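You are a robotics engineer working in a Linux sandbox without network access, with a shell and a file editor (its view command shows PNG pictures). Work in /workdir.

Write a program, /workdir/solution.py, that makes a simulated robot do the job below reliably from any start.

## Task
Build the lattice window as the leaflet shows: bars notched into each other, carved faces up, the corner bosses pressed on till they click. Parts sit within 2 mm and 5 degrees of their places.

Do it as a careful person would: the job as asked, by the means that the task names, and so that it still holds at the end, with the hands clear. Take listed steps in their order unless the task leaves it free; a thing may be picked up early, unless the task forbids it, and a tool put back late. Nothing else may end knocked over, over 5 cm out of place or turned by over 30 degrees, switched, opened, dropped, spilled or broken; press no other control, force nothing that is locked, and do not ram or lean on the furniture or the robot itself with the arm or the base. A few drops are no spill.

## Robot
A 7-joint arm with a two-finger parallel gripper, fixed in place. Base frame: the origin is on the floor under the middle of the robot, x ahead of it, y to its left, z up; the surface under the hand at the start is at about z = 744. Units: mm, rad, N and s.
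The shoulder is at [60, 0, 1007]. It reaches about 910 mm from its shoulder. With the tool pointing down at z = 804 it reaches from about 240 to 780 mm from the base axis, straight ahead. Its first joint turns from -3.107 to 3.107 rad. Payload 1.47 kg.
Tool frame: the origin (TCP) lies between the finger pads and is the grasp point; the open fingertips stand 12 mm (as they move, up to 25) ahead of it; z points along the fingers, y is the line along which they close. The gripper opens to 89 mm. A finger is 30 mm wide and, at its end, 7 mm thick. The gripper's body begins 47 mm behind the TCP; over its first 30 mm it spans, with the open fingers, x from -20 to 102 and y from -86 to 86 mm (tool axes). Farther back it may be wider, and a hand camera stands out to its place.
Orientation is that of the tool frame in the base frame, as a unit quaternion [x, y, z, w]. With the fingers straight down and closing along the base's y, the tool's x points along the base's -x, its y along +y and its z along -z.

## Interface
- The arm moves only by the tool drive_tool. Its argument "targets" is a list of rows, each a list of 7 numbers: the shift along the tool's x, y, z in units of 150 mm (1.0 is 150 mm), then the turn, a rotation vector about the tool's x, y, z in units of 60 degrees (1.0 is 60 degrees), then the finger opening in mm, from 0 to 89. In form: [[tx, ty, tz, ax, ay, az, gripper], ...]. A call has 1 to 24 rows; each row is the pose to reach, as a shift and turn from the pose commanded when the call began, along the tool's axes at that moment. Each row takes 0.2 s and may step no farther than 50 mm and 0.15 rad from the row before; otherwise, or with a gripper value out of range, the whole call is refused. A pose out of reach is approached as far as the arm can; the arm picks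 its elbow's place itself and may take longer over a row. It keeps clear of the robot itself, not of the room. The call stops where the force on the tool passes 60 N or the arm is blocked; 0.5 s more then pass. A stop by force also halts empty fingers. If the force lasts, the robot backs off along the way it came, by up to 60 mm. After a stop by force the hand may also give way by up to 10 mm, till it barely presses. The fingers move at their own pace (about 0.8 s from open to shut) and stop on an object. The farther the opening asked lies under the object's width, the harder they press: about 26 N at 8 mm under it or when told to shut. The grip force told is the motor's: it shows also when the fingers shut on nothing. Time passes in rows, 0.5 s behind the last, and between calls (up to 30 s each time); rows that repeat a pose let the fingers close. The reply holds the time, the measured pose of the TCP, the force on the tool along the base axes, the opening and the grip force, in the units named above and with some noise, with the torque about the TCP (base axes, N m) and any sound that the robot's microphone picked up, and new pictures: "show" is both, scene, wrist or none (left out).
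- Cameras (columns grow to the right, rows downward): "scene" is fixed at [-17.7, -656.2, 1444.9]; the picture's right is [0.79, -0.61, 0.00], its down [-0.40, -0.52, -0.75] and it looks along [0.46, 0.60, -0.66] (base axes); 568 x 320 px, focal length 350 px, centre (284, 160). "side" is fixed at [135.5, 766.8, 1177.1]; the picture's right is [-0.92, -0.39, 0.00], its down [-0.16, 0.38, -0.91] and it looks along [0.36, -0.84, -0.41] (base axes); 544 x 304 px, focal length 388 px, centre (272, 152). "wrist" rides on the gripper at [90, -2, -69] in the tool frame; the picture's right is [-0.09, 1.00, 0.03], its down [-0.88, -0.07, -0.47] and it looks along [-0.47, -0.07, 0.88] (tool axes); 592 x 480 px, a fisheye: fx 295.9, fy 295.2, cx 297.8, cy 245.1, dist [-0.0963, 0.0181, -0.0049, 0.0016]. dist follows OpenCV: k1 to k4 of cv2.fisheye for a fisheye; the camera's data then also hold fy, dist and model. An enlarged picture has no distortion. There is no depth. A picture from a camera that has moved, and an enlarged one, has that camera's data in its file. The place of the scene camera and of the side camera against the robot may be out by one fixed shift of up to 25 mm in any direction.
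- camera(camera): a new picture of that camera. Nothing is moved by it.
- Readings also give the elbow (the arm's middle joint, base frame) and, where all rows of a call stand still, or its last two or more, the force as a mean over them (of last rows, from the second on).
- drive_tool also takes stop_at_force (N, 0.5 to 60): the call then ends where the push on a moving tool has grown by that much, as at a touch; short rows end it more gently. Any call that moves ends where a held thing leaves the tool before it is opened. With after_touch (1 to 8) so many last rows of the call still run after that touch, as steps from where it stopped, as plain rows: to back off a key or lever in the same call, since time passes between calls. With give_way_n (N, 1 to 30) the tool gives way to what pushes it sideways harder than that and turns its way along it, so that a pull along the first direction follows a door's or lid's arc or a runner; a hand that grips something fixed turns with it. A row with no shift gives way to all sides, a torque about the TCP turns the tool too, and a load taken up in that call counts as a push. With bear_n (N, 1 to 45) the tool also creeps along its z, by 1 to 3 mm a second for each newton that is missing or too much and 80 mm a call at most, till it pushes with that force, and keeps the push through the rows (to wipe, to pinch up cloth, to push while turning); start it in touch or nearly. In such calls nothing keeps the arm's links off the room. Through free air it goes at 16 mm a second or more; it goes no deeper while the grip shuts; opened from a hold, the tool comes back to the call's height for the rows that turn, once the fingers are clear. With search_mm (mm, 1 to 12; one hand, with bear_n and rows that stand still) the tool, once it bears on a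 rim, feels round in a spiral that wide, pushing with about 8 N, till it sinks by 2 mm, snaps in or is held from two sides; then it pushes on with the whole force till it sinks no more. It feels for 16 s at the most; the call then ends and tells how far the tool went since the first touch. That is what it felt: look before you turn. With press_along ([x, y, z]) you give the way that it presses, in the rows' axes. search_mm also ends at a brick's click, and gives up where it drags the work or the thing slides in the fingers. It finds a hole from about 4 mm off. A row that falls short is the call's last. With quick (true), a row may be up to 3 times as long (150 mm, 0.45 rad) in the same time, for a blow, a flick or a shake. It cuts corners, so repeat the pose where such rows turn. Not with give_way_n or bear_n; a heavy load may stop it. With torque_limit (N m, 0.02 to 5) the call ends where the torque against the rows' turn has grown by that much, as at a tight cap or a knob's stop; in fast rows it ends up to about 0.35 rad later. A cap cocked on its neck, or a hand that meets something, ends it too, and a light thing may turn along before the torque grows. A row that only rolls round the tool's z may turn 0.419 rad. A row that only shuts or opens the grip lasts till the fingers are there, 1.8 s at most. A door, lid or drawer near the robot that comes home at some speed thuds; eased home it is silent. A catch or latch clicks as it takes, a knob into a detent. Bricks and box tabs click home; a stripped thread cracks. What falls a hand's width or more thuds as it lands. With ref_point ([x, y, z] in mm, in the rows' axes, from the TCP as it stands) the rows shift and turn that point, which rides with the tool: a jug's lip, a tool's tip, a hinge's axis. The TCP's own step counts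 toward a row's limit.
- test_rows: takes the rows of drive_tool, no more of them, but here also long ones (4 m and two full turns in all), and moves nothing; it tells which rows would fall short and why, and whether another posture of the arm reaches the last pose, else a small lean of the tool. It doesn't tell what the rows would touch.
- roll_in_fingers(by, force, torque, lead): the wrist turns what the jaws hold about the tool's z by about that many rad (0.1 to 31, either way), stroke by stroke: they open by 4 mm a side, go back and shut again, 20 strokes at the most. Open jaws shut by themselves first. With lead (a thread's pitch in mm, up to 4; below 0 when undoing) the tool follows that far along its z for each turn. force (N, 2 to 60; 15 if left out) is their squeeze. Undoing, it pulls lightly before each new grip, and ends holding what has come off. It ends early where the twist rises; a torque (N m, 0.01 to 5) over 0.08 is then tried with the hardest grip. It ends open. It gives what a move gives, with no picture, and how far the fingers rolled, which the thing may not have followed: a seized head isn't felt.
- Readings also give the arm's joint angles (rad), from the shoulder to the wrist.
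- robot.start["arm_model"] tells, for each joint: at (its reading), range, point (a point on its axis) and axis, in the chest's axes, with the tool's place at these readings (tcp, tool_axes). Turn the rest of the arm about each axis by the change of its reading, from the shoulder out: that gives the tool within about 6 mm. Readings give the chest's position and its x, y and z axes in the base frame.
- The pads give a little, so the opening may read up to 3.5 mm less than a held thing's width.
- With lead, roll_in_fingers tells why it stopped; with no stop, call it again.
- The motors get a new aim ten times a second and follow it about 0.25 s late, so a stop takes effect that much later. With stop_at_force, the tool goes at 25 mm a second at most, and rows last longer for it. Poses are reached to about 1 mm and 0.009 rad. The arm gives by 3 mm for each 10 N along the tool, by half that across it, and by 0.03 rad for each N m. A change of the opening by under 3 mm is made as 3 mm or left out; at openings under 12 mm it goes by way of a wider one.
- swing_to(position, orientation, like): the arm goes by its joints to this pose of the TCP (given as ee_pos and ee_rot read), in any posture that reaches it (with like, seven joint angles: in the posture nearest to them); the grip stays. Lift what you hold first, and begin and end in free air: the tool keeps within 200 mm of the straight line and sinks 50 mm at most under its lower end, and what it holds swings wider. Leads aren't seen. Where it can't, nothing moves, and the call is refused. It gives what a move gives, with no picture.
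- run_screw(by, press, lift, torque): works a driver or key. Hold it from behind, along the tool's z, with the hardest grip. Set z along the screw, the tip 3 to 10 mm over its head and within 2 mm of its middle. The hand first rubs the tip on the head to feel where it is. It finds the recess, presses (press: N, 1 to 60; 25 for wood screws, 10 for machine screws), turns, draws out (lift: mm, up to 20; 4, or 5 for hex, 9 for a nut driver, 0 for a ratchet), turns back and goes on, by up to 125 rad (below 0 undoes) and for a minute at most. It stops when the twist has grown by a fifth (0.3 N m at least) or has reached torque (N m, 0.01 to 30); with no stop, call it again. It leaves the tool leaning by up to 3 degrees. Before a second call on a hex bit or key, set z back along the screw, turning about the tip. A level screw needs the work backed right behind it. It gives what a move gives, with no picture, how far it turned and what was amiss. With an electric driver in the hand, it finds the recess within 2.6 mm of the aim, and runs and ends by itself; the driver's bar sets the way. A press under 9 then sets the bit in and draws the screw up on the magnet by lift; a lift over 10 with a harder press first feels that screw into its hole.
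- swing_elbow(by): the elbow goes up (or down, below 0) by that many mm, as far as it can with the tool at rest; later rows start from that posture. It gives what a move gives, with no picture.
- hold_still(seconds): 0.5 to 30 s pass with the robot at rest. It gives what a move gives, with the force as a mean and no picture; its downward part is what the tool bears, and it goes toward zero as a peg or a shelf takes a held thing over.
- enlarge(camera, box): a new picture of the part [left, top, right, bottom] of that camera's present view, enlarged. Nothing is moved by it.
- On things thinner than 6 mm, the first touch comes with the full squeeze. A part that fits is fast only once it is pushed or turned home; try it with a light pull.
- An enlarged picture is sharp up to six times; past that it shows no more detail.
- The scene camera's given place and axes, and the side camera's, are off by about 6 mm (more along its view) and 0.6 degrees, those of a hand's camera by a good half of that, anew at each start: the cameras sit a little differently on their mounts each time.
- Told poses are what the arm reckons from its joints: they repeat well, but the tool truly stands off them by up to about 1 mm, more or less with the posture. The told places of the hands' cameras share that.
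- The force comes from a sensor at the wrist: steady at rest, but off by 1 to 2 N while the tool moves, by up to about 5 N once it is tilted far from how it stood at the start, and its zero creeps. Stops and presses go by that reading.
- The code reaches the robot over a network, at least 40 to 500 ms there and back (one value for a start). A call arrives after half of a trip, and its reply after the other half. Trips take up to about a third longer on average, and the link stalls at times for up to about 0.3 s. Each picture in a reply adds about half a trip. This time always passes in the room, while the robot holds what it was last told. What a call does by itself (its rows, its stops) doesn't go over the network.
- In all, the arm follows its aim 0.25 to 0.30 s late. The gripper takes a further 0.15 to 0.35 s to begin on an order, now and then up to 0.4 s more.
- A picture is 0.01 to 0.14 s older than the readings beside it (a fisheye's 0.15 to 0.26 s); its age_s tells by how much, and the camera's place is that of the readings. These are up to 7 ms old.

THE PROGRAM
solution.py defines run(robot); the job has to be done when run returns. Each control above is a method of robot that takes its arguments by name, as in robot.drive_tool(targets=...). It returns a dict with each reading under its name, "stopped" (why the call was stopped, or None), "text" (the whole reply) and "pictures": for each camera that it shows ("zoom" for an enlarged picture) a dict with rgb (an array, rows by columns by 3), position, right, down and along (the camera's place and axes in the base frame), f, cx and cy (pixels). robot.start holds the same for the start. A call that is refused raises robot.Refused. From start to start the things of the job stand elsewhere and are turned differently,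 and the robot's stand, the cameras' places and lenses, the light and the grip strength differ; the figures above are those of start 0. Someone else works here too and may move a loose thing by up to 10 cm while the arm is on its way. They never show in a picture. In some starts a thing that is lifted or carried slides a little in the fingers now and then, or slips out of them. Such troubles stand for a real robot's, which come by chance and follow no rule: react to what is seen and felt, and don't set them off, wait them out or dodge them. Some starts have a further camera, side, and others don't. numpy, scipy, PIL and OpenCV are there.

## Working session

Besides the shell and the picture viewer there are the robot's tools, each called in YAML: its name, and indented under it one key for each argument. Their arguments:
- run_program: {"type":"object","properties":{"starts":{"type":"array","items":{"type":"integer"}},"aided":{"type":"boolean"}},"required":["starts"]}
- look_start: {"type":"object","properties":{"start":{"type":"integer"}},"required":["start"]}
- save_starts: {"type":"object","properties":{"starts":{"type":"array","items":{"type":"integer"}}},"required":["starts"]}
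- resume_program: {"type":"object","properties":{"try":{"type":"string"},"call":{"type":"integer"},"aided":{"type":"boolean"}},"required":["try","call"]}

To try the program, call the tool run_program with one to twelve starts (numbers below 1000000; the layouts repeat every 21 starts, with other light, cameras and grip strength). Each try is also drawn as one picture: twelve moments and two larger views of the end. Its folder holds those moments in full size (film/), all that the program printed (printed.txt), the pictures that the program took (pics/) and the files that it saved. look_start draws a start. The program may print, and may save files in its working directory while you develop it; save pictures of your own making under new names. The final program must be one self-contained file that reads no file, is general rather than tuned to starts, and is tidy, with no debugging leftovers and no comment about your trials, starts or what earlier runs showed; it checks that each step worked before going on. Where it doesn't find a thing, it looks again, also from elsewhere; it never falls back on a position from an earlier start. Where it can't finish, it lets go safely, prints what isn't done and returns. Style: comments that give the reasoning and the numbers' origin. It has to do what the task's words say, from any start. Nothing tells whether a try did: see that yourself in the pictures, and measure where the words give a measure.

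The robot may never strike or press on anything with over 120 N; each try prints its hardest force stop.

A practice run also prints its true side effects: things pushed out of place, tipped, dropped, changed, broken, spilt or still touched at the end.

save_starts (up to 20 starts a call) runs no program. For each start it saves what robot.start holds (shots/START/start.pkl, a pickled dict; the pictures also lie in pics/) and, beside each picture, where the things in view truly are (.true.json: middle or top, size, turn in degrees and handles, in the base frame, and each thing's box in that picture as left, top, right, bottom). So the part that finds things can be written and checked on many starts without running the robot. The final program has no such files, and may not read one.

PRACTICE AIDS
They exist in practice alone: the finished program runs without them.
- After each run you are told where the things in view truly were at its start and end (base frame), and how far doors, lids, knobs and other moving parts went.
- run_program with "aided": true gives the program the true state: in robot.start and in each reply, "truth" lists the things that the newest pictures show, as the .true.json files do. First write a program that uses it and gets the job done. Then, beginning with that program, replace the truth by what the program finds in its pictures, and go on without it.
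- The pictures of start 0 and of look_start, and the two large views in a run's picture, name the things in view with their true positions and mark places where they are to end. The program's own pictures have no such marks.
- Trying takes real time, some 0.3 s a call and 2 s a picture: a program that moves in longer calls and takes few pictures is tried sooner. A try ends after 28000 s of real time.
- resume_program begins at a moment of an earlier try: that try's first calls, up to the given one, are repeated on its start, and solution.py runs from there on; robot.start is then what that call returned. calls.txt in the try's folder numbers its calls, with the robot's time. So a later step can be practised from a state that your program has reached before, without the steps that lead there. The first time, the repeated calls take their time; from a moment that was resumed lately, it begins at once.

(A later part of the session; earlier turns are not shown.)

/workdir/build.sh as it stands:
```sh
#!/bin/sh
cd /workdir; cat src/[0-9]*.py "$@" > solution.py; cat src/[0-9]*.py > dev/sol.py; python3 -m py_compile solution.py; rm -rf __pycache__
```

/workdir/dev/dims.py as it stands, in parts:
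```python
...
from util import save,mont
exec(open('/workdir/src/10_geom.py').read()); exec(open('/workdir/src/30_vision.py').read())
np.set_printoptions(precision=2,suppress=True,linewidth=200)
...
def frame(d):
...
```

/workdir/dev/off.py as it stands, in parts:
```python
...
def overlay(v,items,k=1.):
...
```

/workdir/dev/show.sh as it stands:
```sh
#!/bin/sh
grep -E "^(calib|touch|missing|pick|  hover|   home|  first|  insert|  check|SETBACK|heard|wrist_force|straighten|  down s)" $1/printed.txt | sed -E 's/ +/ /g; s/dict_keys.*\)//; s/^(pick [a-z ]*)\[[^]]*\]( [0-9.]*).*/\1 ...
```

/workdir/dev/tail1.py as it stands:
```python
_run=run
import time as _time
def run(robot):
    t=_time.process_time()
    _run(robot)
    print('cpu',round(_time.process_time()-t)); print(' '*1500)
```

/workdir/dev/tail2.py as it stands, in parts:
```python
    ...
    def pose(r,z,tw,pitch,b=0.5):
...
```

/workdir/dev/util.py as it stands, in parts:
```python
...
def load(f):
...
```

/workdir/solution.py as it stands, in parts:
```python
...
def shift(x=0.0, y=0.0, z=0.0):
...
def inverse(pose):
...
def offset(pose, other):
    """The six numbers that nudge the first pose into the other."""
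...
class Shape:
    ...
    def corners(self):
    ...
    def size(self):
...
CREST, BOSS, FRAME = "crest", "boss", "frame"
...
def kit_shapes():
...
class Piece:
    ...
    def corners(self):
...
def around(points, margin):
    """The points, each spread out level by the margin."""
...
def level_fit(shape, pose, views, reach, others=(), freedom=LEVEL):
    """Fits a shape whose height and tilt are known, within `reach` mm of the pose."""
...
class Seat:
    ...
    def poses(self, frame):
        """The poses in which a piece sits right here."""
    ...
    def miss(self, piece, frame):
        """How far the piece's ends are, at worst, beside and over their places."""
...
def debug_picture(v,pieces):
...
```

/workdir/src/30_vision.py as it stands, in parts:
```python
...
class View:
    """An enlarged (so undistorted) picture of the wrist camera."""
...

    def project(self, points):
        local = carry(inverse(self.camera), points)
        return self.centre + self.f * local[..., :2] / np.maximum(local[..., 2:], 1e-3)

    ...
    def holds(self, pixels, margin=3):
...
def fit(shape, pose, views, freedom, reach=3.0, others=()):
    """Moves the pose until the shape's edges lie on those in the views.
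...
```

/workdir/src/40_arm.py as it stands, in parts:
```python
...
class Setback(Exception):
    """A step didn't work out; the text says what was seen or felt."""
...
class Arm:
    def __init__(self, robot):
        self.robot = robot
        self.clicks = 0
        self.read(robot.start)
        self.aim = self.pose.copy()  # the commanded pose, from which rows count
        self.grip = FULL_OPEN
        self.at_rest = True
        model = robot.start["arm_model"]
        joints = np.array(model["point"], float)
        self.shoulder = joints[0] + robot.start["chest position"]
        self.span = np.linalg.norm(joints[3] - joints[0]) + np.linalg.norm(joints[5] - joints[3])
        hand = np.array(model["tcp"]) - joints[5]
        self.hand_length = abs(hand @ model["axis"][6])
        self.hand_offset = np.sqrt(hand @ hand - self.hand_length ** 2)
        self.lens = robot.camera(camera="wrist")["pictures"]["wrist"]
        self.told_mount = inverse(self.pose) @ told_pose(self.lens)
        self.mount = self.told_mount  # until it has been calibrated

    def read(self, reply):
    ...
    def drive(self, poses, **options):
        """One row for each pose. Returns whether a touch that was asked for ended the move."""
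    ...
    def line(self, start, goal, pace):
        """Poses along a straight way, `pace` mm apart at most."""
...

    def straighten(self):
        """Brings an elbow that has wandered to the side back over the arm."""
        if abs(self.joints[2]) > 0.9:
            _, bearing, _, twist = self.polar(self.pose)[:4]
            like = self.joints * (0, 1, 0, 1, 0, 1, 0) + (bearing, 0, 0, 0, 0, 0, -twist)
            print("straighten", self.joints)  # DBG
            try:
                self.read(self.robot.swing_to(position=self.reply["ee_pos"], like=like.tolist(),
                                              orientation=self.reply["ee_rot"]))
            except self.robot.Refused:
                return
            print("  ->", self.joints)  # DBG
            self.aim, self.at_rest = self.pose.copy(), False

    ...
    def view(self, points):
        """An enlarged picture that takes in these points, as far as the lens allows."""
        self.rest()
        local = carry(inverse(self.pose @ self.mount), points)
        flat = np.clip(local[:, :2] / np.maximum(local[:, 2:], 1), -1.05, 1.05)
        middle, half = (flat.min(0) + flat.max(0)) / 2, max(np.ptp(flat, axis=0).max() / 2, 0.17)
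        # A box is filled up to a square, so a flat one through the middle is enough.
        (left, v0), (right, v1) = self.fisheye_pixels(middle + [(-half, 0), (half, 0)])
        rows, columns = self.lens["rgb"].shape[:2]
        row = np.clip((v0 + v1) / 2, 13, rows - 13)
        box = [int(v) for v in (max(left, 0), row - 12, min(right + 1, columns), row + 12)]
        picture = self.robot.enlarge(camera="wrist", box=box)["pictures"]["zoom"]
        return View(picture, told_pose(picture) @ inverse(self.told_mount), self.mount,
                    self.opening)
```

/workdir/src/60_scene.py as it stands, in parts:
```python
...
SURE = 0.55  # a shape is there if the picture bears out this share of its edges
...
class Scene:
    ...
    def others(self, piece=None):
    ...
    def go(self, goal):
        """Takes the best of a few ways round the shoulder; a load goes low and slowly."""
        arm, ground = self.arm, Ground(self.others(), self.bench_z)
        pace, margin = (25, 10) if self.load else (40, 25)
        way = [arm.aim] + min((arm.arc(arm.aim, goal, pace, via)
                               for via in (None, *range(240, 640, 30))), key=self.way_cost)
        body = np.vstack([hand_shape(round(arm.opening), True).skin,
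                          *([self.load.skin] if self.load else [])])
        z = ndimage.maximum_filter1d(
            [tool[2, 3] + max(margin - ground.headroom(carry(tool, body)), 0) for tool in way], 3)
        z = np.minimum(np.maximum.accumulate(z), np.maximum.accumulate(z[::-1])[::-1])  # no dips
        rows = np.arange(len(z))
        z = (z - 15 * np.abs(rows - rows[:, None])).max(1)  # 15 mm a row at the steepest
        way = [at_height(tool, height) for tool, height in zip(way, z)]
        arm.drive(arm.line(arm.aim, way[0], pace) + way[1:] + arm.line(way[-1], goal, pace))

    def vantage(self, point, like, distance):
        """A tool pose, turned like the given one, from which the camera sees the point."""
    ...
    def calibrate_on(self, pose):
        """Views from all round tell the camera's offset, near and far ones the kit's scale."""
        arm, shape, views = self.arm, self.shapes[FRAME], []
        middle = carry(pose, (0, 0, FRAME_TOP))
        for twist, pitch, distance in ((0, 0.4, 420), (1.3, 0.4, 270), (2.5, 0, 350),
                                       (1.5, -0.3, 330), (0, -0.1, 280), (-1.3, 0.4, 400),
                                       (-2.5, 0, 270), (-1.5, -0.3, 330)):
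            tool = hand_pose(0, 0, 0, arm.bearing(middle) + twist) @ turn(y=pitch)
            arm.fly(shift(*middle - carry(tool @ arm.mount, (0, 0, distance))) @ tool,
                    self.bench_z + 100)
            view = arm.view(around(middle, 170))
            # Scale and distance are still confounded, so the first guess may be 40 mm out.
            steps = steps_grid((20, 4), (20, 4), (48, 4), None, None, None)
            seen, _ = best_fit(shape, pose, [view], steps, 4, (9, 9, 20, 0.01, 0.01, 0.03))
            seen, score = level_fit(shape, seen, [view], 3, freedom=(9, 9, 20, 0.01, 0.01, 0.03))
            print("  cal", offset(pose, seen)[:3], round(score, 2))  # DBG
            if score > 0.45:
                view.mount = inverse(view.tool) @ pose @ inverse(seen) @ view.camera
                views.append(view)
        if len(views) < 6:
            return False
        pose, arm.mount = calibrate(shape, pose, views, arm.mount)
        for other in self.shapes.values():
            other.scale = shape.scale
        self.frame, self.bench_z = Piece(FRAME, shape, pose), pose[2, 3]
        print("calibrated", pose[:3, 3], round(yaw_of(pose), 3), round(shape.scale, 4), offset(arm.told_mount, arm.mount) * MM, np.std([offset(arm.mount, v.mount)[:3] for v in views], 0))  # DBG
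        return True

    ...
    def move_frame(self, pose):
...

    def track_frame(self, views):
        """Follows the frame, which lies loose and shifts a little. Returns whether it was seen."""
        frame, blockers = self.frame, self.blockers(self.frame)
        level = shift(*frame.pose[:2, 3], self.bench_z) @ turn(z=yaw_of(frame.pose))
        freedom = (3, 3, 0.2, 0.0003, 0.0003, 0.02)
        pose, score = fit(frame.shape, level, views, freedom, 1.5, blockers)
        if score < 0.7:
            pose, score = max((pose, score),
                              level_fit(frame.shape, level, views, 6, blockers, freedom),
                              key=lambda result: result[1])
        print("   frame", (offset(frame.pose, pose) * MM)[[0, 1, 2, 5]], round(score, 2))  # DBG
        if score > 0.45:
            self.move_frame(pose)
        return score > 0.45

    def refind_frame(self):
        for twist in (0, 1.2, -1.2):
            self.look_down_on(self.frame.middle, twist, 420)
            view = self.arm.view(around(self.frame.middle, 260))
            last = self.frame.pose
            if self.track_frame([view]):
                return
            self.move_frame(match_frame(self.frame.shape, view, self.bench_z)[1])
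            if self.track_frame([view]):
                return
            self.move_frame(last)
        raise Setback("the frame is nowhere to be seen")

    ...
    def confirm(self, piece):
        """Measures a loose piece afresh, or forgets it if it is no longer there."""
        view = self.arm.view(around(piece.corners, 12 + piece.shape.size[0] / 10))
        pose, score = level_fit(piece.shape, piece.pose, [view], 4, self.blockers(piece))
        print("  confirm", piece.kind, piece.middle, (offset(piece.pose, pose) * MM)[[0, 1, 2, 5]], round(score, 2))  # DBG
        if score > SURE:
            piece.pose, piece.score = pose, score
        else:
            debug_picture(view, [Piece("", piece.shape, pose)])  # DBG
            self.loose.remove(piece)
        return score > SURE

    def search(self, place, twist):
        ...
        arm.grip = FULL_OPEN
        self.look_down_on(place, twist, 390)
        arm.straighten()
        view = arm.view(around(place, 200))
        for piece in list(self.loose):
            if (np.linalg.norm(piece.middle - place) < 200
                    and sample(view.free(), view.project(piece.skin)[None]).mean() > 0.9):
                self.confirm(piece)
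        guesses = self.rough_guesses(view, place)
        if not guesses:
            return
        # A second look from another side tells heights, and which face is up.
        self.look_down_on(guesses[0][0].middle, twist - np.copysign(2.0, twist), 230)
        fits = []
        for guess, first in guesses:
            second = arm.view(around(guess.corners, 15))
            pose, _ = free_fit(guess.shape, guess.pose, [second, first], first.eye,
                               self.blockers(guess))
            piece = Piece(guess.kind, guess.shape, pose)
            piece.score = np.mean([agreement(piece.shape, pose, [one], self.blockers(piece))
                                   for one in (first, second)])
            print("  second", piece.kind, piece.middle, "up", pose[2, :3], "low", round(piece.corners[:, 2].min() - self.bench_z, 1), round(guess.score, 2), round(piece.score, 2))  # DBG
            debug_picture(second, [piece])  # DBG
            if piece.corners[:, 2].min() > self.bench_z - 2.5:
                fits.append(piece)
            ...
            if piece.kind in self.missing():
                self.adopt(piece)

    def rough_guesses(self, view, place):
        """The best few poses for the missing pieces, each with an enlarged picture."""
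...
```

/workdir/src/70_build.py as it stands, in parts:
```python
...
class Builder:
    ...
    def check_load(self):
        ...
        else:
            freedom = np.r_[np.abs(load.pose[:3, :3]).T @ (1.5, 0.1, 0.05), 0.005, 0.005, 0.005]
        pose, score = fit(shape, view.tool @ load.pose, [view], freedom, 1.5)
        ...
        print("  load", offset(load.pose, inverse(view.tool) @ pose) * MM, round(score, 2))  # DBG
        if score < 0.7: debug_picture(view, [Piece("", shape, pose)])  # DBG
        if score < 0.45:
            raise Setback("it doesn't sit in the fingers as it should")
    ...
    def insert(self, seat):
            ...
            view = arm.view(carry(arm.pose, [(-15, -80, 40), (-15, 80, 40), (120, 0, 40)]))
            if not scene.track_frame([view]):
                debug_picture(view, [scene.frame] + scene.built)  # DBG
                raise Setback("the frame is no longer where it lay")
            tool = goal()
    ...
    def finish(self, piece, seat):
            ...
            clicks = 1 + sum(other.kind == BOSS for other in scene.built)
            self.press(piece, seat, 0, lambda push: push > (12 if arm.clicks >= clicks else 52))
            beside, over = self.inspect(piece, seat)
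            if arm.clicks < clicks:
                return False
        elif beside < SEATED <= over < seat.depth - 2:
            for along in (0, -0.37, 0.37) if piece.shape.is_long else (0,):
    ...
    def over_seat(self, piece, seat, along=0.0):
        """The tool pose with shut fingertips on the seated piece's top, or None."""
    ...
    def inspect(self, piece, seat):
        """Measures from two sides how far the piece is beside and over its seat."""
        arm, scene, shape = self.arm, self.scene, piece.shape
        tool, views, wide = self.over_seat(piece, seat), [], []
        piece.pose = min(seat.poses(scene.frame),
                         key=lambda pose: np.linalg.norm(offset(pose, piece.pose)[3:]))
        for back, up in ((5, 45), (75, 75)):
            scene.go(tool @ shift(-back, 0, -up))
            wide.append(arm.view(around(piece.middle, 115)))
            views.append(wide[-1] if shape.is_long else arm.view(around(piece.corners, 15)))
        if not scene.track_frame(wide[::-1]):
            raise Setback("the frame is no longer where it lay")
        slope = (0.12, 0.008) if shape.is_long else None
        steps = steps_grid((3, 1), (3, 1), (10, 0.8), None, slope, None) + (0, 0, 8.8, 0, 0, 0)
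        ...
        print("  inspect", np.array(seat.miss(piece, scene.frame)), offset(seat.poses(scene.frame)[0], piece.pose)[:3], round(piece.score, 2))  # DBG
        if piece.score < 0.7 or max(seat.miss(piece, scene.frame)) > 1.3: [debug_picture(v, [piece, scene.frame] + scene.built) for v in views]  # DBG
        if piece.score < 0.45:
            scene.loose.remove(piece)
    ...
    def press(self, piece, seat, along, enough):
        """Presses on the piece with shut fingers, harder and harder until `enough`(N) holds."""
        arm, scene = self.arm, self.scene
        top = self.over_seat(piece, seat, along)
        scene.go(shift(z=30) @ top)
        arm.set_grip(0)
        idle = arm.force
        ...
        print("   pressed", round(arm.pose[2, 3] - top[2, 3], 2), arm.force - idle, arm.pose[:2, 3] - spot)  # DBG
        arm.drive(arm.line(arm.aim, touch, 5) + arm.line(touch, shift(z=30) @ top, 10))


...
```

View /tmp/m.png

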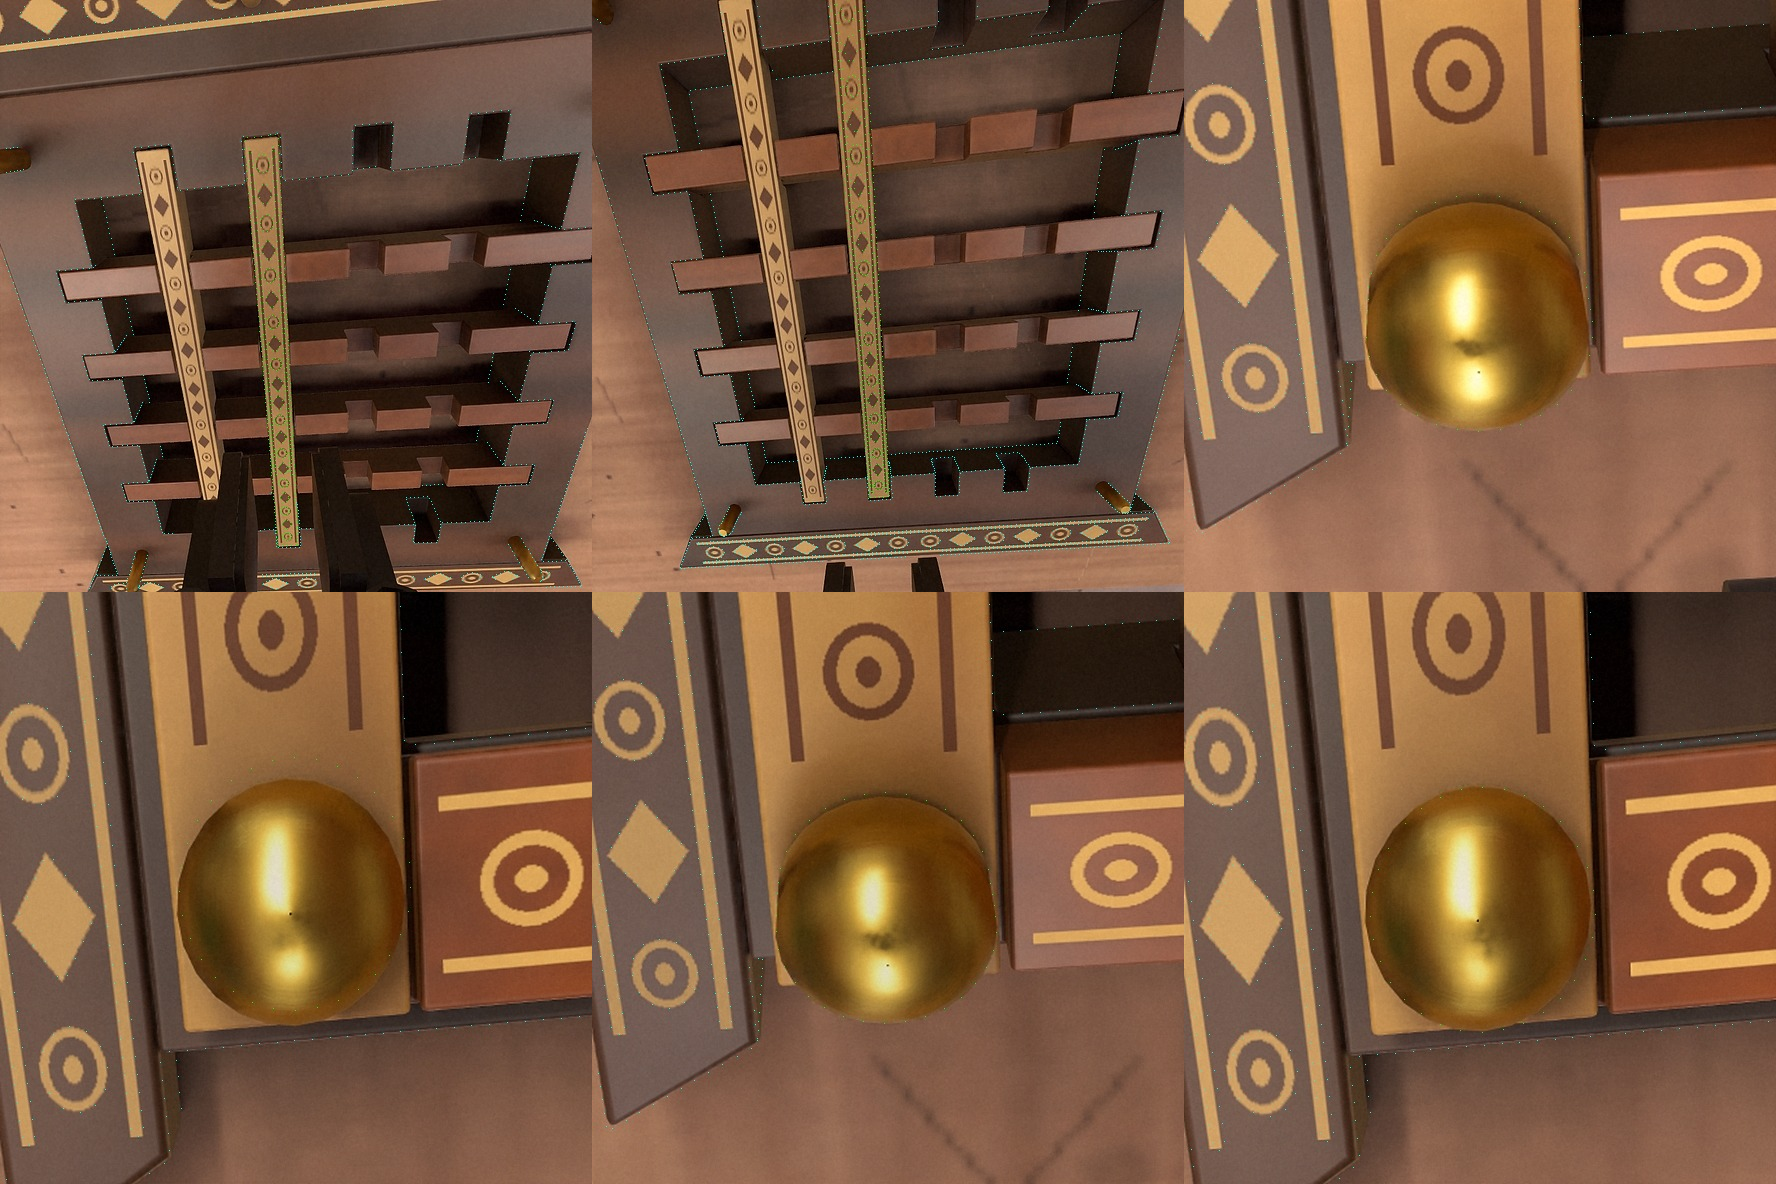

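```bash
cd /workdir && python3 - <<'E'
def sub(p,a,b,n=1):
    s=open(p).read(); assert s.count(a)>=1,(p,a); assert n==0 or s.count(a)==n,(p,a,s.count(a)); open(p,'w').write(s.replace(a,b))
sub('src/30_vision.py','''    def project(self, points):
''','''    def align(self, seen, pose):
        """Corrects the camera's place so that a thing measured at `seen` comes out at `pose`."""
        self.mount = inverse(self.tool) @ pose @ inverse(seen) @ self.camera

    def project(self, points):
''')
sub('src/60_scene.py','''view.mount = inverse(view.tool) @ pose @ inverse(seen) @ view.camera
''','''view.align(seen, pose)
''')
sub('src/60_scene.py','def track_frame(self, views):','def track_frame(self, view):')
sub('src/60_scene.py','fit(frame.shape, level, views, freedom, 1.5, blockers)','fit(frame.shape, level, [view], freedom, 1.5, blockers)')
sub('src/60_scene.py','level_fit(frame.shape, level, views, 6, blockers, freedom)','level_fit(frame.shape, level, [view], 6, blockers, freedom)')
sub('src/60_scene.py','self.track_frame([view])','self.track_frame(view)',2)
sub('src/60_scene.py','''        if score > 0.45:
            self.move_frame(pose)
''','''        record("frame", score, [view], [Piece(FRAME, frame.shape, pose)], blockers, level)  # DBG
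        if score > 0.45:
            self.move_frame(pose)
''')
sub('src/60_scene.py','''        if score > SURE:
            piece.pose, piece.score = pose, score
        else:
            debug_picture(view, [Piece("", piece.shape, pose)])  # DBG
''','''        record("confirm", score, [view], [Piece(piece.kind, piece.shape, pose)], self.blockers(piece), piece.pose)  # DBG
        if score > SURE:
            piece.pose, piece.score = pose, score
        else:
''')
sub('src/60_scene.py','''            debug_picture(second, [piece])  # DBG
''','''            record("second", piece.score, [second, first], [piece], self.blockers(piece), guess.pose)  # DBG
''')
sub('src/60_scene.py','''        guesses = self.rough_guesses(view, place)
''','''        record("search", 0, [view], self.others(), [], shift(*place))  # DBG
        guesses = self.rough_guesses(view, place)
''')
sub('src/60_scene.py','''        arm.drive(arm.line(arm.aim, way[0], pace) + way[1:] + arm.line(way[-1], goal, pace))
''','''        arm.drive(arm.line(arm.aim, way[0], pace) + way[1:] + arm.line(way[-1], goal, pace))
        arm.raise_elbow()
''')
sub('src/40_arm.py','''    def straighten(self):
''','''    def raise_elbow(self):
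        if abs(self.joints[2]) > 0.5:
            before = self.joints, self.pose, self.reply["elbow"]  # DBG
            with contextlib.suppress(self.robot.Refused):
                self.read(self.robot.swing_elbow(by=200))
                self.at_rest = False
            print("   elbow", before[0][:3], self.joints[:3], before[2], self.reply["elbow"], offset(before[1], self.pose)[:3], self.reply["stopped"])  # DBG

    def straighten(self):
''')
sub('src/40_arm.py','''        middle, half = (flat.min(0) + flat.max(0)) / 2, max(np.ptp(flat, axis=0).max() / 2, 0.17)
''','''        # No more than six times, and than 5 px a mm, which is as fine as the shapes are known.
        half = max(np.ptp(flat, axis=0).max() / 2, 0.17, 60 / max(local[:, 2].mean(), 60))
        middle = (flat.min(0) + flat.max(0)) / 2
''')
B='src/70_build.py'
sub(B,'''@ (1.5, 0.1, 0.05), 0.005, 0.005, 0.005]''','''@ (1.5, 0.1, 0), 0.001, 0.001, 0.001]
            freedom[np.abs(load.pose[2, :3]).argmax()] = 0.005''')
sub(B,'''        if score < 0.7: debug_picture(view, [Piece("", shape, pose)])  # DBG
''','''        record("load", score, [view], [Piece(load.kind, shape, pose)], [], view.tool @ load.pose)  # DBG
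''')
sub(B,'''            if not scene.track_frame([view]):
                debug_picture(view, [scene.frame] + scene.built)  # DBG
''','''            if not scene.track_frame(view):
''')
sub(B,'''            self.press(piece, seat, 0, lambda push: push > (12 if arm.clicks >= clicks else 52))
            beside, over = self.inspect(piece, seat)
            if arm.clicks < clicks:
                return False
''','''            over = self.press(piece, seat, 0,
                              lambda push: push > (12 if arm.clicks >= clicks else 52))
            if arm.clicks < clicks:
                return False
            piece.pose, beside = seat.poses(scene.frame)[0], 0  # it clicks only on its pin
''')
sub(B,'''        tool, views, wide = self.over_seat(piece, seat), [], []
        piece.pose = min(seat.poses(scene.frame),
                         key=lambda pose: np.linalg.norm(offset(pose, piece.pose)[3:]))
        for back, up in ((5, 45), (75, 75)):
            scene.go(tool @ shift(-back, 0, -up))
            wide.append(arm.view(around(piece.middle, 115)))
            views.append(wide[-1] if shape.is_long else arm.view(around(piece.corners, 15)))
        if not scene.track_frame(wide[::-1]):
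            raise Setback("the frame is no longer where it lay")
''','''        tool, views = self.over_seat(piece, seat), []
        for back, up in ((5, 45), (75, 75)):
            scene.go(tool @ shift(-back, 0, -up))
            views.append(arm.view(around(piece.middle, 70 + shape.size[0] / 4)))
            seen = scene.frame.pose
            if not scene.track_frame(views[-1]):
                raise Setback("the frame is no longer where it lay")
        views[0].align(seen, scene.frame.pose)
        piece.pose = min(seat.poses(scene.frame),
                         key=lambda pose: np.linalg.norm(offset(pose, piece.pose)[3:]))
        first = piece.pose  # DBG
''')
sub(B,'''        if piece.score < 0.7 or max(seat.miss(piece, scene.frame)) > 1.3: [debug_picture(v, [piece, scene.frame] + scene.built) for v in views]  # DBG
''','''        record("inspect", piece.score, views, [piece], blockers, first)  # DBG
''')
sub(B,'''        """Presses on the piece with shut fingers, harder and harder until `enough`(N) holds."""
''','''        """Presses on the piece with shut fingers, harder and harder until `enough`(N) holds.

        Returns how far over its place it was then felt to be.
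        """
''')
sub(B,'''        arm.drive(arm.line(arm.aim, touch, 5) + arm.line(touch, shift(z=30) @ top, 10))
''','''        over = arm.pose[2, 3] - top[2, 3]
        arm.drive(arm.line(arm.aim, touch, 5) + arm.line(touch, shift(z=30) @ top, 10))
        return over
''')
E
cat > dev/tail_dbg.py <<'E'

import pickle
np.set_printoptions(precision=2,suppress=True,linewidth=200)
MM=np.array([1,1,1,1e3,1e3,1e3]); _n=[0]
def record(tag,score,views,pieces,blockers,first):
    _n[0]+=1
    d=dict(tag=tag,score=score,first=first,scale=pieces[0].shape.scale,pieces=[(p.kind,p.pose) for p in pieces],
           blockers=[(len(s.edges),p) for s,p in blockers],
           views=[dict(png=cv2.imencode('.png',v.rgb,[cv2.IMWRITE_PNG_COMPRESSION,1])[1].tobytes(),f=v.f,centre=v.centre,tool=v.tool,mount=v.mount,opening=2*(np.abs(v.hand.solids[1].corners[:,1]).min()+.5)) for v in views])
    pickle.dump(d,open('rec.pkl','ab')); print('   #%d'%_n[0])
E
cat >> dev/off.py <<'E'
_S=kit_shapes(); _K={len(s.edges):k for k,s in _S.items()}
class Rec:
    def __init__(s,d):
        s.__dict__.update(d); s.d=d
        for x in _S.values(): x.scale=d['scale']
        s.views=[View(dict(rgb=cv2.imdecode(np.frombuffer(v['png'],np.uint8),1),f=v['f'],cx=v['centre'][0]+.5,cy=v['centre'][1]+.5),v['tool'],v['mount'],v['opening']) for v in d['views']]
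        s.pieces=[Piece(k,_S[k],p) for k,p in d['pieces']]; s.piece=s.pieces[0]
        s.blockers=[(_S[_K[min(_K,key=lambda m:abs(m-n))]],p) for n,p in d['blockers']]
def rundir(run): return glob.glob(f'/workdir/runs/{run}*')[0] if not isinstance(run,tuple) else f'/workdir/runs/{run[0]:03d}_start{run[1]}'
def recs(run,want=None):
    f=open(rundir(run)+'/rec.pkl','rb'); n=0
    while True:
        try: d=pickle.load(f)
        except EOFError: return
        n+=1; d['n']=n
        if want is None or want(d): yield Rec(d)
E
cat > dev/see.py <<'E'
# see.py RUN START n n n ... -> /tmp/m.png
from off import *
ns=[int(x) for x in sys.argv[3:]]; ims=[]
for r in recs((int(sys.argv[1]),int(sys.argv[2])),lambda d:d['n'] in ns):
    for v in r.views:
        im=overlay(v,[(p.shape,p.pose) for p in r.pieces]+r.blockers); cv2.putText(im,f'{r.n} {r.tag} {r.score:.2f}',(5,18),0,.6,(255,0,255),2); ims.append(cv2.resize(im,(592,592)))
c=min(len(ims),3 if len(ims)!=4 else 2); ims+=[ims[0]*0]*(-len(ims)%c)
cv2.imwrite('/tmp/m.png',np.vstack([np.hstack(ims[i:i+c]) for i in range(0,len(ims),c)])[:,:,::-1])
E
cat > dev/dig.py <<'E'
# dig.py RUN [start] [all]: only the odd steps of a run
import sys,glob,re
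def nums(s): return [float(x) for x in re.findall(r'-?\d+\.?\d*',s)]
for d in sorted(glob.glob(f'/workdir/runs/{int(sys.argv[1]):03d}_start'+(sys.argv[2] if len(sys.argv)>2 else '*'))):
    t=re.sub(r'\n\s+#',' #',open(d+'/printed.txt').read()); t=re.sub(r' +',' ',t).replace('[ ','[').replace(' ]',']')
    print('==',d.split('/')[-1])
    for i,b in enumerate(t.split('\nPICK ')):
        L=[l.strip() for l in b.split('\n') if l.strip()]; out=[]; nleft=0
        for l in L[i>0:]:
            k=l.split()[0]; v=nums(l.split('#')[0]); odd=True
            if k in('spot','rough','home','elbow','cal','->'): odd=k=='cal' and v[-1]<.65
            elif k=='frame': odd=v[-1]<.6 or (i and max(map(abs,v[:2]))>1.5)
            elif k=='confirm': odd=v[-1]<.63 or max(map(abs,v[3:5]))>3
            elif k=='grip': odd=abs(v[0]-v[1])>1.5 or max(map(abs,v[2:5]))>3
            elif k=='load': odd=v[-1]<.72 or max(map(abs,v[:3]))>2.5 or max(map(abs,v[3:6]))>30
            elif k=='left': nleft+=1; odd=nleft>2
            elif k=='inspect': odd=v[-1]<.65 or v[0]>1.3 or v[1]>(2.6 if b.startswith('boss') else 1.2)
            elif k=='touch': odd=not(b.startswith('boss') and .8<v[0]<2.3)
            elif k=='pressed': odd=not(b.startswith('boss') and abs(v[0])<.9 and v[3]<40)
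            elif k=='heard': odd='snap' not in l
            elif k=='second': odd=v[-1]>.5
            elif k=='calibrated': l=' '.join(l.split()[:6])
            elif k=='put': l=l.split('] [')[0]+']'+str(v[5])
            if odd or len(sys.argv)>3: out.append(re.sub(r'(\d\d\d)\.\d*',r'\1',l)[:170])
        h=re.sub(r'(\d\d+)\.\d*',r'\1',L[0]).replace(' pitch 0.00','').replace(' roll 0.00','').replace(' spare 12','').replace(' att 0','').replace(' along 0','')
        if out or ' bench ' in h: print((h+' :: ' if i else '')+' | '.join(out))
E
./build.sh dev/tail_dbg.py dev/tail1.py && grep -c debug_picture solution.py; python3 dev/dig.py 13
```

```text
0
== 013_start0
calibrated [469 -65.88 744] -1.63 0.9844 | touch 0.16 [-0.2 0.1 0.1] | missing [] 17
pale bar [471 266 752] seat bite 5.9 cost 0.37 twist 1.1 t 356 :: confirm pale bar [471 266 752] [-33.35 -0.57 -0.12 0.67] 0.95 | inspect [0.97 2.13] [0.85 0.14 1.29] 0.63 | [dbg001] | [dbg002] | touch -0.26 | pressed -0.36 [-2.9 0.1 10.9] [-0.1 -0.3] | touch -0.04 | pressed -0.14 [-2.8 0.9 11.8] [0.2 -0.1] | touch -0.18 | pressed -0.28 [-1.8 0.7 9.7] [0.4 0.]
boss [687 -31 751] seat along 10 bite 5.7 cost 1.18 twist -2.0 t 687 :: boss: it has slid in the fingers | put [540 100 744]1.71
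boss [539 98 751] seat along 5 bite 6.4 cost 0.48 twist 0.7 t 729 :: load [-1.94 -0.99 -1.76 -37.79 64.69 0.77] 0.89 | boss: it has slid in the fingers | put [540 100 744]1.05
boss [540 98 751] seat bite 6.4 cost 0.48 twist -0.1 t 772 :: [dbg003] | [dbg004]
boss [611 -312 751] seat bite 6.4 cost 0.46 twist -0.5 t 828 :: [dbg005] | [dbg006]
boss [653 -398 751] seat along -5 bite 6.4 cost 0.52 twist 0.1 t 881 :: load [-1.98 1.21 -1.6 39.53 70.59 0.06] 0.89 | boss: it has slid in the fingers | put [400 -220 744]1.18
boss [399 -217 751] seat bite 6.4 cost 0.51 twist 0.4 t 927 :: inspect [2.26 4.61] [-2.2 0.51 4.61] 0.6 | [dbg007] | [dbg008] | [dbg009] | [dbg010]
boss [523 -507 751] seat bite 6.4 cost 0.43 twist -0.2 t 978 :: boss: it has slid in the fingers | put [420 100 744]1.01 | straighten [2.55 0.48 -2.44 2.13 0.3 1.4 -1.17]
boss [419 99 751] seat bite 6.4 cost 0.46 twist -0.5 t 1032 :: [dbg011] | [dbg012] | The lattice window is built. | cpu 100
```

run_program:
  starts: [13,8]

```text
start 13: the program ran to its end; ended at 1771 s after 1012 calls; force stops 0; side effects: none; picture: runs/014_start13/film.png
truly, at the start (base frame, mm): dark lattice bar middle [430.0, 330.0, 750.0], turned 81.0 degrees; pale lattice bar middle [467.0, 258.0, 750.0], turned -106.0 degrees; dark lattice bar middle [512.0, 254.0, 750.0], turned -102.0 degrees; pale lattice bar middle [521.0, -382.0, 750.0], turned 85.0 degrees; dark lattice bar middle [463.0, -404.0, 750.0], turned -102.0 degrees; pale lattice bar middle [632.0, 218.0, 750.0], turned -83.0 degrees; dark lattice bar middle [679.0, 211.0, 750.0], turned -94.0 degrees; pale lattice bar middle [585.0, 286.0, 750.0], turned 93.0 degrees; side moulding middle [362.0, -335.0, 747.0], turned -107.0 degrees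; cross moulding middle [435.0, -331.0, 747.0], turned -99.0 degrees; side moulding middle [754.0, 170.0, 747.0], turned -113.0 degrees; cross moulding middle [896.0, 216.0, 747.0], turned -155.0 degrees; peacock crest middle [672.0, -424.0, 749.0], turned 76.0 degrees; corner boss middle [729.0, -453.0, 749.0], turned 65.0 degrees; corner boss middle [672.0, -490.0, 749.0], turned 80.0 degrees; corner boss middle [691.0, -134.0, 749.0], turned 19.0 degrees
truly, at the end (base frame, mm): dark lattice bar middle [533.0, -54.0, 758.0], turned -96.0 degrees; pale lattice bar middle [518.0, -35.0, 758.0], turned 174.0 degrees; dark lattice bar middle [464.0, -47.0, 758.0], turned 84.0 degrees; pale lattice bar middle [510.0, -103.0, 758.0], turned 174.0 degrees; dark lattice bar middle [499.0, -50.0, 758.0], turned -96.0 degrees; pale lattice bar middle [521.0, -1.0, 758.0], turned -6.0 degrees; dark lattice bar middle [567.0, -57.0, 758.0], turned -96.0 degrees; pale lattice bar middle [514.0, -69.0, 758.0], turned -6.0 degrees; side moulding middle [506.0, -146.0, 773.0], turned -6.0 degrees; cross moulding middle [422.0, -42.0, 773.0], turned -96.0 degrees; side moulding middle [526.0, 43.0, 773.0], turned 174.0 degrees; cross moulding middle [610.0, -62.0, 773.0], turned 84.0 degrees; peacock crest middle [656.0, -68.0, 774.0], turned -96.0 degrees; corner boss middle [619.0, 32.0, 788.0], turned -83.0 degrees; corner boss middle [431.0, 52.0, 788.0], turned -76.0 degrees; corner boss middle [599.0, -156.0, 788.0], turned 74.0 degrees
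.  ] 0.93
   #174
  put [480.  120.  741.3] [-0.28 -0.67 -0.19  1.38  1.94  3.67] [0.05 0.25 0.2  2.4  0.07 0.46 1.88]
   frame [ 0.45  0.16  0.47 -0.72] 0.73
   #175
  confirm boss [480.   120.   749.35] [ 1.57  0.41 -0.6   0.  ] 0.95
   #176
   #177
PICK boss [480.99 118.71 748.75] att 0 seat along 0 pitch 0.00 roll 0.00 spare 12 bite 7.0 cost 0.45 twist -0.4 t 1703.0
  confirm boss [480.99 118.71 748.75] [-0.48 -0.   -0.26 -0.06] 0.81
   #178
  grip 22.8 23.5 [ 1.2 -0.4  0.5] [ 0.74 -0.32 -0.12  0.94 -3.04  1.11]
  load [-0.24 -0.76 -0.    0.03 -0.02 -0.  ] 0.88
   #179
   frame [-0.27 -0.21 -0.39  0.47] 0.95
   #180
   home 4 0.4
   left 1.1 [0.9 0.1 1.1]
  load [-0.04 -0.01 -0.    0.04 -0.01 -0.  ] 0.77
   #181
   frame [ 0.09  0.27 -0.22 -0.48] 0.95
   #182
   frame [-0.23 -0.23  0.08  0.48] 0.91
   #183
  inspect [0.31 2.15] [0.12 0.28 2.15] 0.76
   #184
   heard snap [ 1.1 -0.5  0.3]
   touch 1.65
   pressed 0.95 [-3.  -0.2 14.1] [0.4 0.3]
The lattice window is built.
cpu 210

start 8: the program ran to its end; ended at 2007 s after 1291 calls; force stops 0; side effects: none; picture: runs/014_start8/film.png
truly, at the start (base frame, mm): dark lattice bar middle [365.0, 403.0, 755.0], turned 92.0 degrees; pale lattice bar middle [569.0, -191.0, 755.0], turned -78.0 degrees; dark lattice bar middle [721.0, 282.0, 755.0], turned -95.0 degrees; pale lattice bar middle [516.0, -205.0, 755.0], turned -72.0 degrees; dark lattice bar middle [629.0, -168.0, 755.0], turned 100.0 degrees; pale lattice bar middle [611.0, 373.0, 755.0], turned -86.0 degrees; dark lattice bar middle [643.0, 378.0, 755.0], turned -89.0 degrees; pale lattice bar middle [426.0, 349.0, 755.0], turned 100.0 degrees; side moulding middle [531.0, 421.0, 753.0], turned -83.0 degrees; cross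 moulding middle [440.0, -206.0, 753.0], turned 99.0 degrees; side moulding middle [485.0, 374.0, 753.0], turned 92.0 degrees; cross moulding middle [773.0, 423.0, 753.0], turned -94.0 degrees; peacock crest middle [775.0, -249.0, 754.0], turned -72.0 degrees; corner boss middle [717.0, 147.0, 755.0], turned -6.0 degrees; corner boss middle [682.0, -305.0, 755.0], turned -70.0 degrees; corner boss middle [768.0, 27.0, 755.0], turned 99.0 degrees
truly, at the end (base frame, mm): dark lattice bar middle [493.0, 75.0, 764.0], turned 97.0 degrees; pale lattice bar middle [549.0, 31.0, 764.0], turned 7.0 degrees; dark lattice bar middle [559.0, 83.0, 764.0], turned -83.0 degrees; pale lattice bar middle [545.0, 64.0, 764.0], turned 7.0 degrees; dark lattice bar middle [592.0, 87.0, 764.0], turned -83.0 degrees; pale lattice bar middle [540.0, 97.0, 764.0], turned -173.0 degrees; dark lattice bar middle [526.0, 79.0, 764.0], turned -83.0 degrees; pale lattice bar middle [537.0, 130.0, 764.0], turned 7.0 degrees; side moulding middle [553.0, -9.0, 778.0], turned -173.0 degrees; cross moulding middle [452.0, 70.0, 778.0], turned -83.0 degrees; side moulding middle [531.0, 172.0, 778.0], turned 7.0 degrees; cross moulding middle [633.0, 92.0, 778.0], turned -83.0 degrees; peacock crest middle [678.0, 97.0, 779.0], turned -83.0 degrees; corner boss middle [622.0, 182.0, 793.0], turned 61.0 degrees; corner boss middle [441.0, 160.0, 793.0], turned 23.0 degrees; corner boss middle [644.0, 1.0, 793.0], turned 172.0 degrees
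 747.1] [-0.14 -0.34  2.33 -3.14 -0.4  -2.7 ] [ 0.82  0.33 -0.29  2.25  0.15  0.58  1.99]
   frame [0.14 0.32 0.11 0.05] 0.54
   #221
  confirm boss [460.   240.   754.84] [-0.21  2.06 -0.28 -0.02] 0.69
   #222
   #223
PICK boss [460.21 237.94 754.56] att 0 seat along 5 pitch 0.00 roll 0.00 spare 12 bite 6.7 cost 0.51 twist -0.5 t 1945.9
  confirm boss [460.21 237.94 754.56] [ 0.04 -0.69 -0.59 -0.  ] 0.97
   #224
  grip 22.0 22.6 [-0.1  0.1  0.3] [ 0.02  0.03 -0.42  2.4   2.2  -0.02]
  load [ 0.82  0.21 -0.84 -3.23 51.42  0.31] 0.92
   #225
   frame [-0.3   0.31 -0.48 -0.37] 0.81
   #226
   home 1 0.17
   left 4.0 [-0.2  0.  -0.4]
   left -0.3 [-1.  -0.1  3.1]
  load [-0.06 -0.01  0.    0.01 -0.03  0.  ] 0.89
   #227
   heard snap [-0.3 -0.1 -0.4]
   frame [ 0.52 -0.24 -0.01  4.04] 0.94
   #228
   frame [-0.01  0.35  0.02  0.15] 0.89
   #229
  inspect [0.13 0.66] [-0.05  0.12  0.66] 0.68
   #230
   touch 0.6
   pressed 0.4 [-3.4 -1.8 15.4] [0. 0.]
The lattice window is built.
cpu 195
```

```bash
cd /workdir && python3 dev/dig.py 14
```

```text
== 014_start13
calibrated [515 -52.1 741] -1.675 1.0727 | touch 0.24 [0.3 -0.6 0.1] | missing [] 17
pale bar [585 285 750] seat bite 6.4 cost 0.33 twist 1.1 t 657 :: pale bar: stopped in row 7: the held thing left the tool; the commanded pose is now the measured one | second pale bar [594 224 751] up [0.01 0. 1.] low 0.1 0.97 0.87 #54 | second pale bar [594 224 751] up [0.01 0. 1.] low 0.1 0.97 0.87 #55 | second pale bar [594 224 750] up [0.01 0. 1.] low 0.0 0.97 0.87 #56
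crest [672 -423 749] bench pitch -0.20 bite 9.5 cost 0.22 twist 0.4 t 777 :: put [580 -400 741]0.07
crest [580 -400 748] seat bite 11 cost 0.54 twist -1.3 t 808 :: load [-0.52 0.03 -0. -0.36 0.52 0.22] 0.52 #71 | load [1.14 0.39 -1.03 -8.58 -3.62 -4.88] 0.6 #73
cross moulding [435 -331 748] seat bite 10 cost 0.53 twist -1.0 t 969 :: grip 25.5 25.7 [-0.2 -0.1 3.4] [-0.04 0.29 -0.21 4.93 2.06 0.21]
cross moulding [896 216 748] bench along -94 pitch -0.30 bite 8.6 cost 1.66 twist 0.2 t 1011 :: put [700 160 741]-0.29
boss [691 -134 749] seat along 5 bite 7.0 cost 0.48 twist -0.8 t 1094 :: confirm boss [691 -134 749] [-0.09 1.17 -0.27 -0.08] 0.61 #107 | boss: it has slid in the fingers | put [560 -240 741]1.91 | confirm boss [685 -351 749] [0.12 -0.31 -0.03 -0.01] 0.53 #111 | second boss [685 -350 752] up [0.05 -0.21 0.98] low 0.3 0.86 0.77 #114 | second boss [685 -350 747] up [-0.01 0.07 1.] low -3.0 0.49 0.6 #119 | second boss [682 -351 747] up [-0.18 0.98 -0.08] low -5.5 0.47 0.54 #120
boss [560 -239 748] seat along 5 bite 7.0 cost 0.47 twist -0.3 t 1160 :: load [0.95 0.2 -3.51 -1.96 49.53 -0.17] 0.89 #123 | boss: it has slid in the fingers | put [560 -240 741]1.09
boss [560 -238 748] seat bite 7.0 cost 0.45 twist -0.1 t 1221 :: load [-1.53 -3.27 0.03 -80.3 48.37 2.1] 0.89 #129 | boss: it has slid in the fingers | put [560 -240 741]1.2
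boss [685 -349 751] seat bite 7.0 cost 0.65 twist -0.5 t 1337 :: confirm boss [685 -349 751] [-0.22 -0.78 1.1 -0.04] 0.55 #142 | load [-1.57 2.62 -4.85 176 95.97 -1.91] 0.94 #143 | boss: it has slid in the fingers | put [420 -220 741]1.42 | confirm boss [420 -220 749] [0.22 -0.96 -0.1 -0.01] 0.58 #146 #147
boss [730 -453 749] bench along 10 pitch -0.50 bite 4.9 cost 0.92 twist 0.1 t 1461 :: load [-0.51 -0.05 -2.8 -144 -256 -0.11] 0.87 #156 | put [620 -340 741]0.06
boss [620 -340 749] seat bite 7.0 cost 0.42 twist 0.0 t 1494 :: load [-0.61 0.16 -0.51 -41.9 -76.63 1.69] 0.87 #158 | boss: it has slid in the fingers | put [600 120 741]-0.11
boss [600 118 748] seat bite 7.0 cost 0.44 twist -0.3 t 1546 :: pressed 0.99 [-4.2 -0.2 12.8] [0.1 -0.1]
boss [673 -489 748] bench along 5 pitch -0.30 bite 4.5 cost 0.71 twist 0.2 t 1615 :: load [-2.25 0.84 -1.9 95.12 173 0.42] 0.8 #171 | put [580 -400 741]0.57
boss [580 -400 749] seat bite 7.0 cost 0.43 twist 0.1 t 1648 :: load [-0.66 0.24 -0.58 -42.64 -76.48 1.32] 0.93 #173 | boss: it has slid in the fingers | put [480 120 741]-0.19
boss [480 118 748] seat bite 7.0 cost 0.45 twist -0.4 t 1703 :: pressed 0.95 [-3. -0.2 14.1] [0.4 0.3] | The lattice window is built. | cpu 210
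== 014_start8
calibrated [545 81.4 747] -1.453 1.0322 | touch -0.05 [0.2 0.2 0.3] | missing [] 17
crest [774 -248 752] bench along -5 pitch -0.20 bite 10 cost 0.28 twist 0.7 t 610 :: put [680 -200 747]-0.34
crest [680 -200 754] seat along -5 bite 11 cost 0.14 twist 0.7 t 641 :: inspect [1.81 0.41] [-0.71 1.64 -0.4] 0.77 #65 | crest: it doesn't sit in its place | frame [-0.15 -0.87 0.5 0.14] 0.58 #66 | confirm crest [679 98.57 778] [0.16 -0.99 -0.68 -4.24] 0.58 #69 #70
crest [678 98 777] seat along -10 bite 11 cost 0.11 twist -0.0 t 701 :: inspect [1.37 0.35] [-0.07 1.21 -0.29] 0.77 #77
cross moulding [771 422 753] bench along -50 pitch -0.60 roll -0.11 bite 4.2 cost 3.40 twist 1.1 t 895 :: put [580 400 747]0.29
boss [716 147 754] seat bite 6.7 cost 0.52 twist -1.3 t 973 :: load [-1.48 1.97 -2.28 78.65 46.75 0.06] 0.89 #109 | boss: it has slid in the fingers | put [580 260 747]2.19 | frame [-0.36 -0.48 0.86 0.3] 0.54 #111
boss [579 258 754] seat bite 6.7 cost 0.46 twist 0.7 t 1026 :: load [0.23 -2.07 -1.09 -47.14 2.5 0.03] 0.88 #115 | boss: it has slid in the fingers | put [580 260 747]2.0 | frame [-0.04 -0.2 -0.05 -0.05] 0.54 #117
boss [766 28 755] seat along 10 bite 5.7 cost 1.67 twist -2.1 t 1133 :: load [1.39 2.82 -3.51 3.45 0.83 -0.05] 0.87 #128 | boss: it has slid in the fingers | put [620 -80. 747]2.65 | frame [0.11 -1.06 0.61 0.25] 0.53 #130
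boss [618 -77 754] seat along 5 bite 6.7 cost 0.47 twist -0.1 t 1187 :: confirm boss [618 -77.75 754] [-0.25 0.11 -0.15 0.03] 0.59 #134 | boss: it has slid in the fingers | put [620 -80. 747]2.6 | frame [0.01 0.41 -0.16 0.05] 0.53 #137
boss [619 -78 754] seat bite 6.7 cost 0.45 twist 0.3 t 1238 :: load [-2.39 -1.65 -2.66 -48.06 82.8 0.01] 0.79 #142 | boss: it has slid in the fingers | put [620 -80. 747]2.82 | frame [-0.2 0.02 0.22 -0.16] 0.53 #144
boss [618 -78 754] seat along 5 bite 6.7 cost 0.49 twist -0.8 t 1289 :: boss: it has slid in the fingers | put [620 -80. 747]2.7 | frame [-0.03 -0.22 -0.11 0.18] 0.54 #151
boss [618 -77 754] seat along 5 bite 6.7 cost 0.53 twist 1.4 t 1343 :: load [2.56 1.76 -2.04 44.14 -80.65 -0.43] 0.87 #156 | boss: it has slid in the fingers | put [620 -80. 747]2.63 | frame [0.08 0.02 0.04 0.17] 0.54 #158
boss [619 -77 754] seat along 5 bite 6.7 cost 0.50 twist -1.3 t 1391 :: load [-0.07 -0.12 -0.56 49.16 -80.7 0.24] 0.84 #163
boss [681 -302 754] seat bite 6.7 cost 0.43 twist -0.1 t 1519 :: load [-2.39 1.07 -2.15 46.81 78.8 -0.06] 0.92 #177 | boss: it has slid in the fingers | put [460 240 747]2.04 | frame [-0.09 -0.05 0.39 0.45] 0.55 #179
boss [460 238 754] seat bite 6.7 cost 0.45 twist 0.2 t 1574 :: load [0.32 -2.62 -1.7 -140 3.4 -0.36] 0.85 #183 | boss: it has slid in the fingers | put [460 240 747]1.41 | frame [-0.19 0.22 -0.13 -0.04] 0.53 #185
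boss [460 237 754] seat bite 6.7 cost 0.49 twist 0.5 t 1627 :: boss: it has slid in the fingers | put [460 240 747]2.84 | frame [0.3 -0.05 0.23 -0.09] 0.54 #191
boss [460 237 754] seat bite 6.7 cost 0.51 twist -0.8 t 1685 :: load [-1.66 2.18 -2.42 79.35 47.58 0.07] 0.81 #195 | boss: it has slid in the fingers | put [460 240 747]2.39 | frame [-0.27 -0.07 -0.04 -0.03] 0.56 #197
boss [460 237 754] seat along 5 bite 6.7 cost 0.52 twist 0.6 t 1739 :: load [0.19 -0.74 -0.88 56.1 3.09 0.49] 0.91 #201 | boss: it has slid in the fingers | put [460 240 747]1.05 | frame [0.11 0.08 0.03 -0.13] 0.54 #203
boss [460 238 754] seat bite 6.7 cost 0.49 twist -0.5 t 1791 :: boss: it has slid in the fingers | put [460 240 747]2.59 | frame [0.08 0.05 -0.08 0.19] 0.54 #209
boss [460 237 754] seat bite 6.7 cost 0.48 twist 1.0 t 1841 :: load [-2.1 -0.24 -1.62 2.69 37.8 -0.16] 0.86 #213 | boss: it has slid in the fingers | put [460 240 747]2.2 | frame [-0.06 -0.25 -0.14 -0.09] 0.56 #215 | confirm boss [460 240 754] [1.89 0.06 -0.36 -0.01] 0.61 #216 #217
boss [460 238 754] seat along 5 bite 6.7 cost 0.49 twist -0.5 t 1895 :: boss: it has slid in the fingers | put [460 240 747]2.33 | frame [0.14 0.32 0.11 0.05] 0.54 #221
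boss [460 237 754] seat along 5 bite 6.7 cost 0.51 twist -0.5 t 1945 :: load [0.82 0.21 -0.84 -3.23 51.42 0.31] 0.92 #225 | touch 0.6 | The lattice window is built. | cpu 195
```

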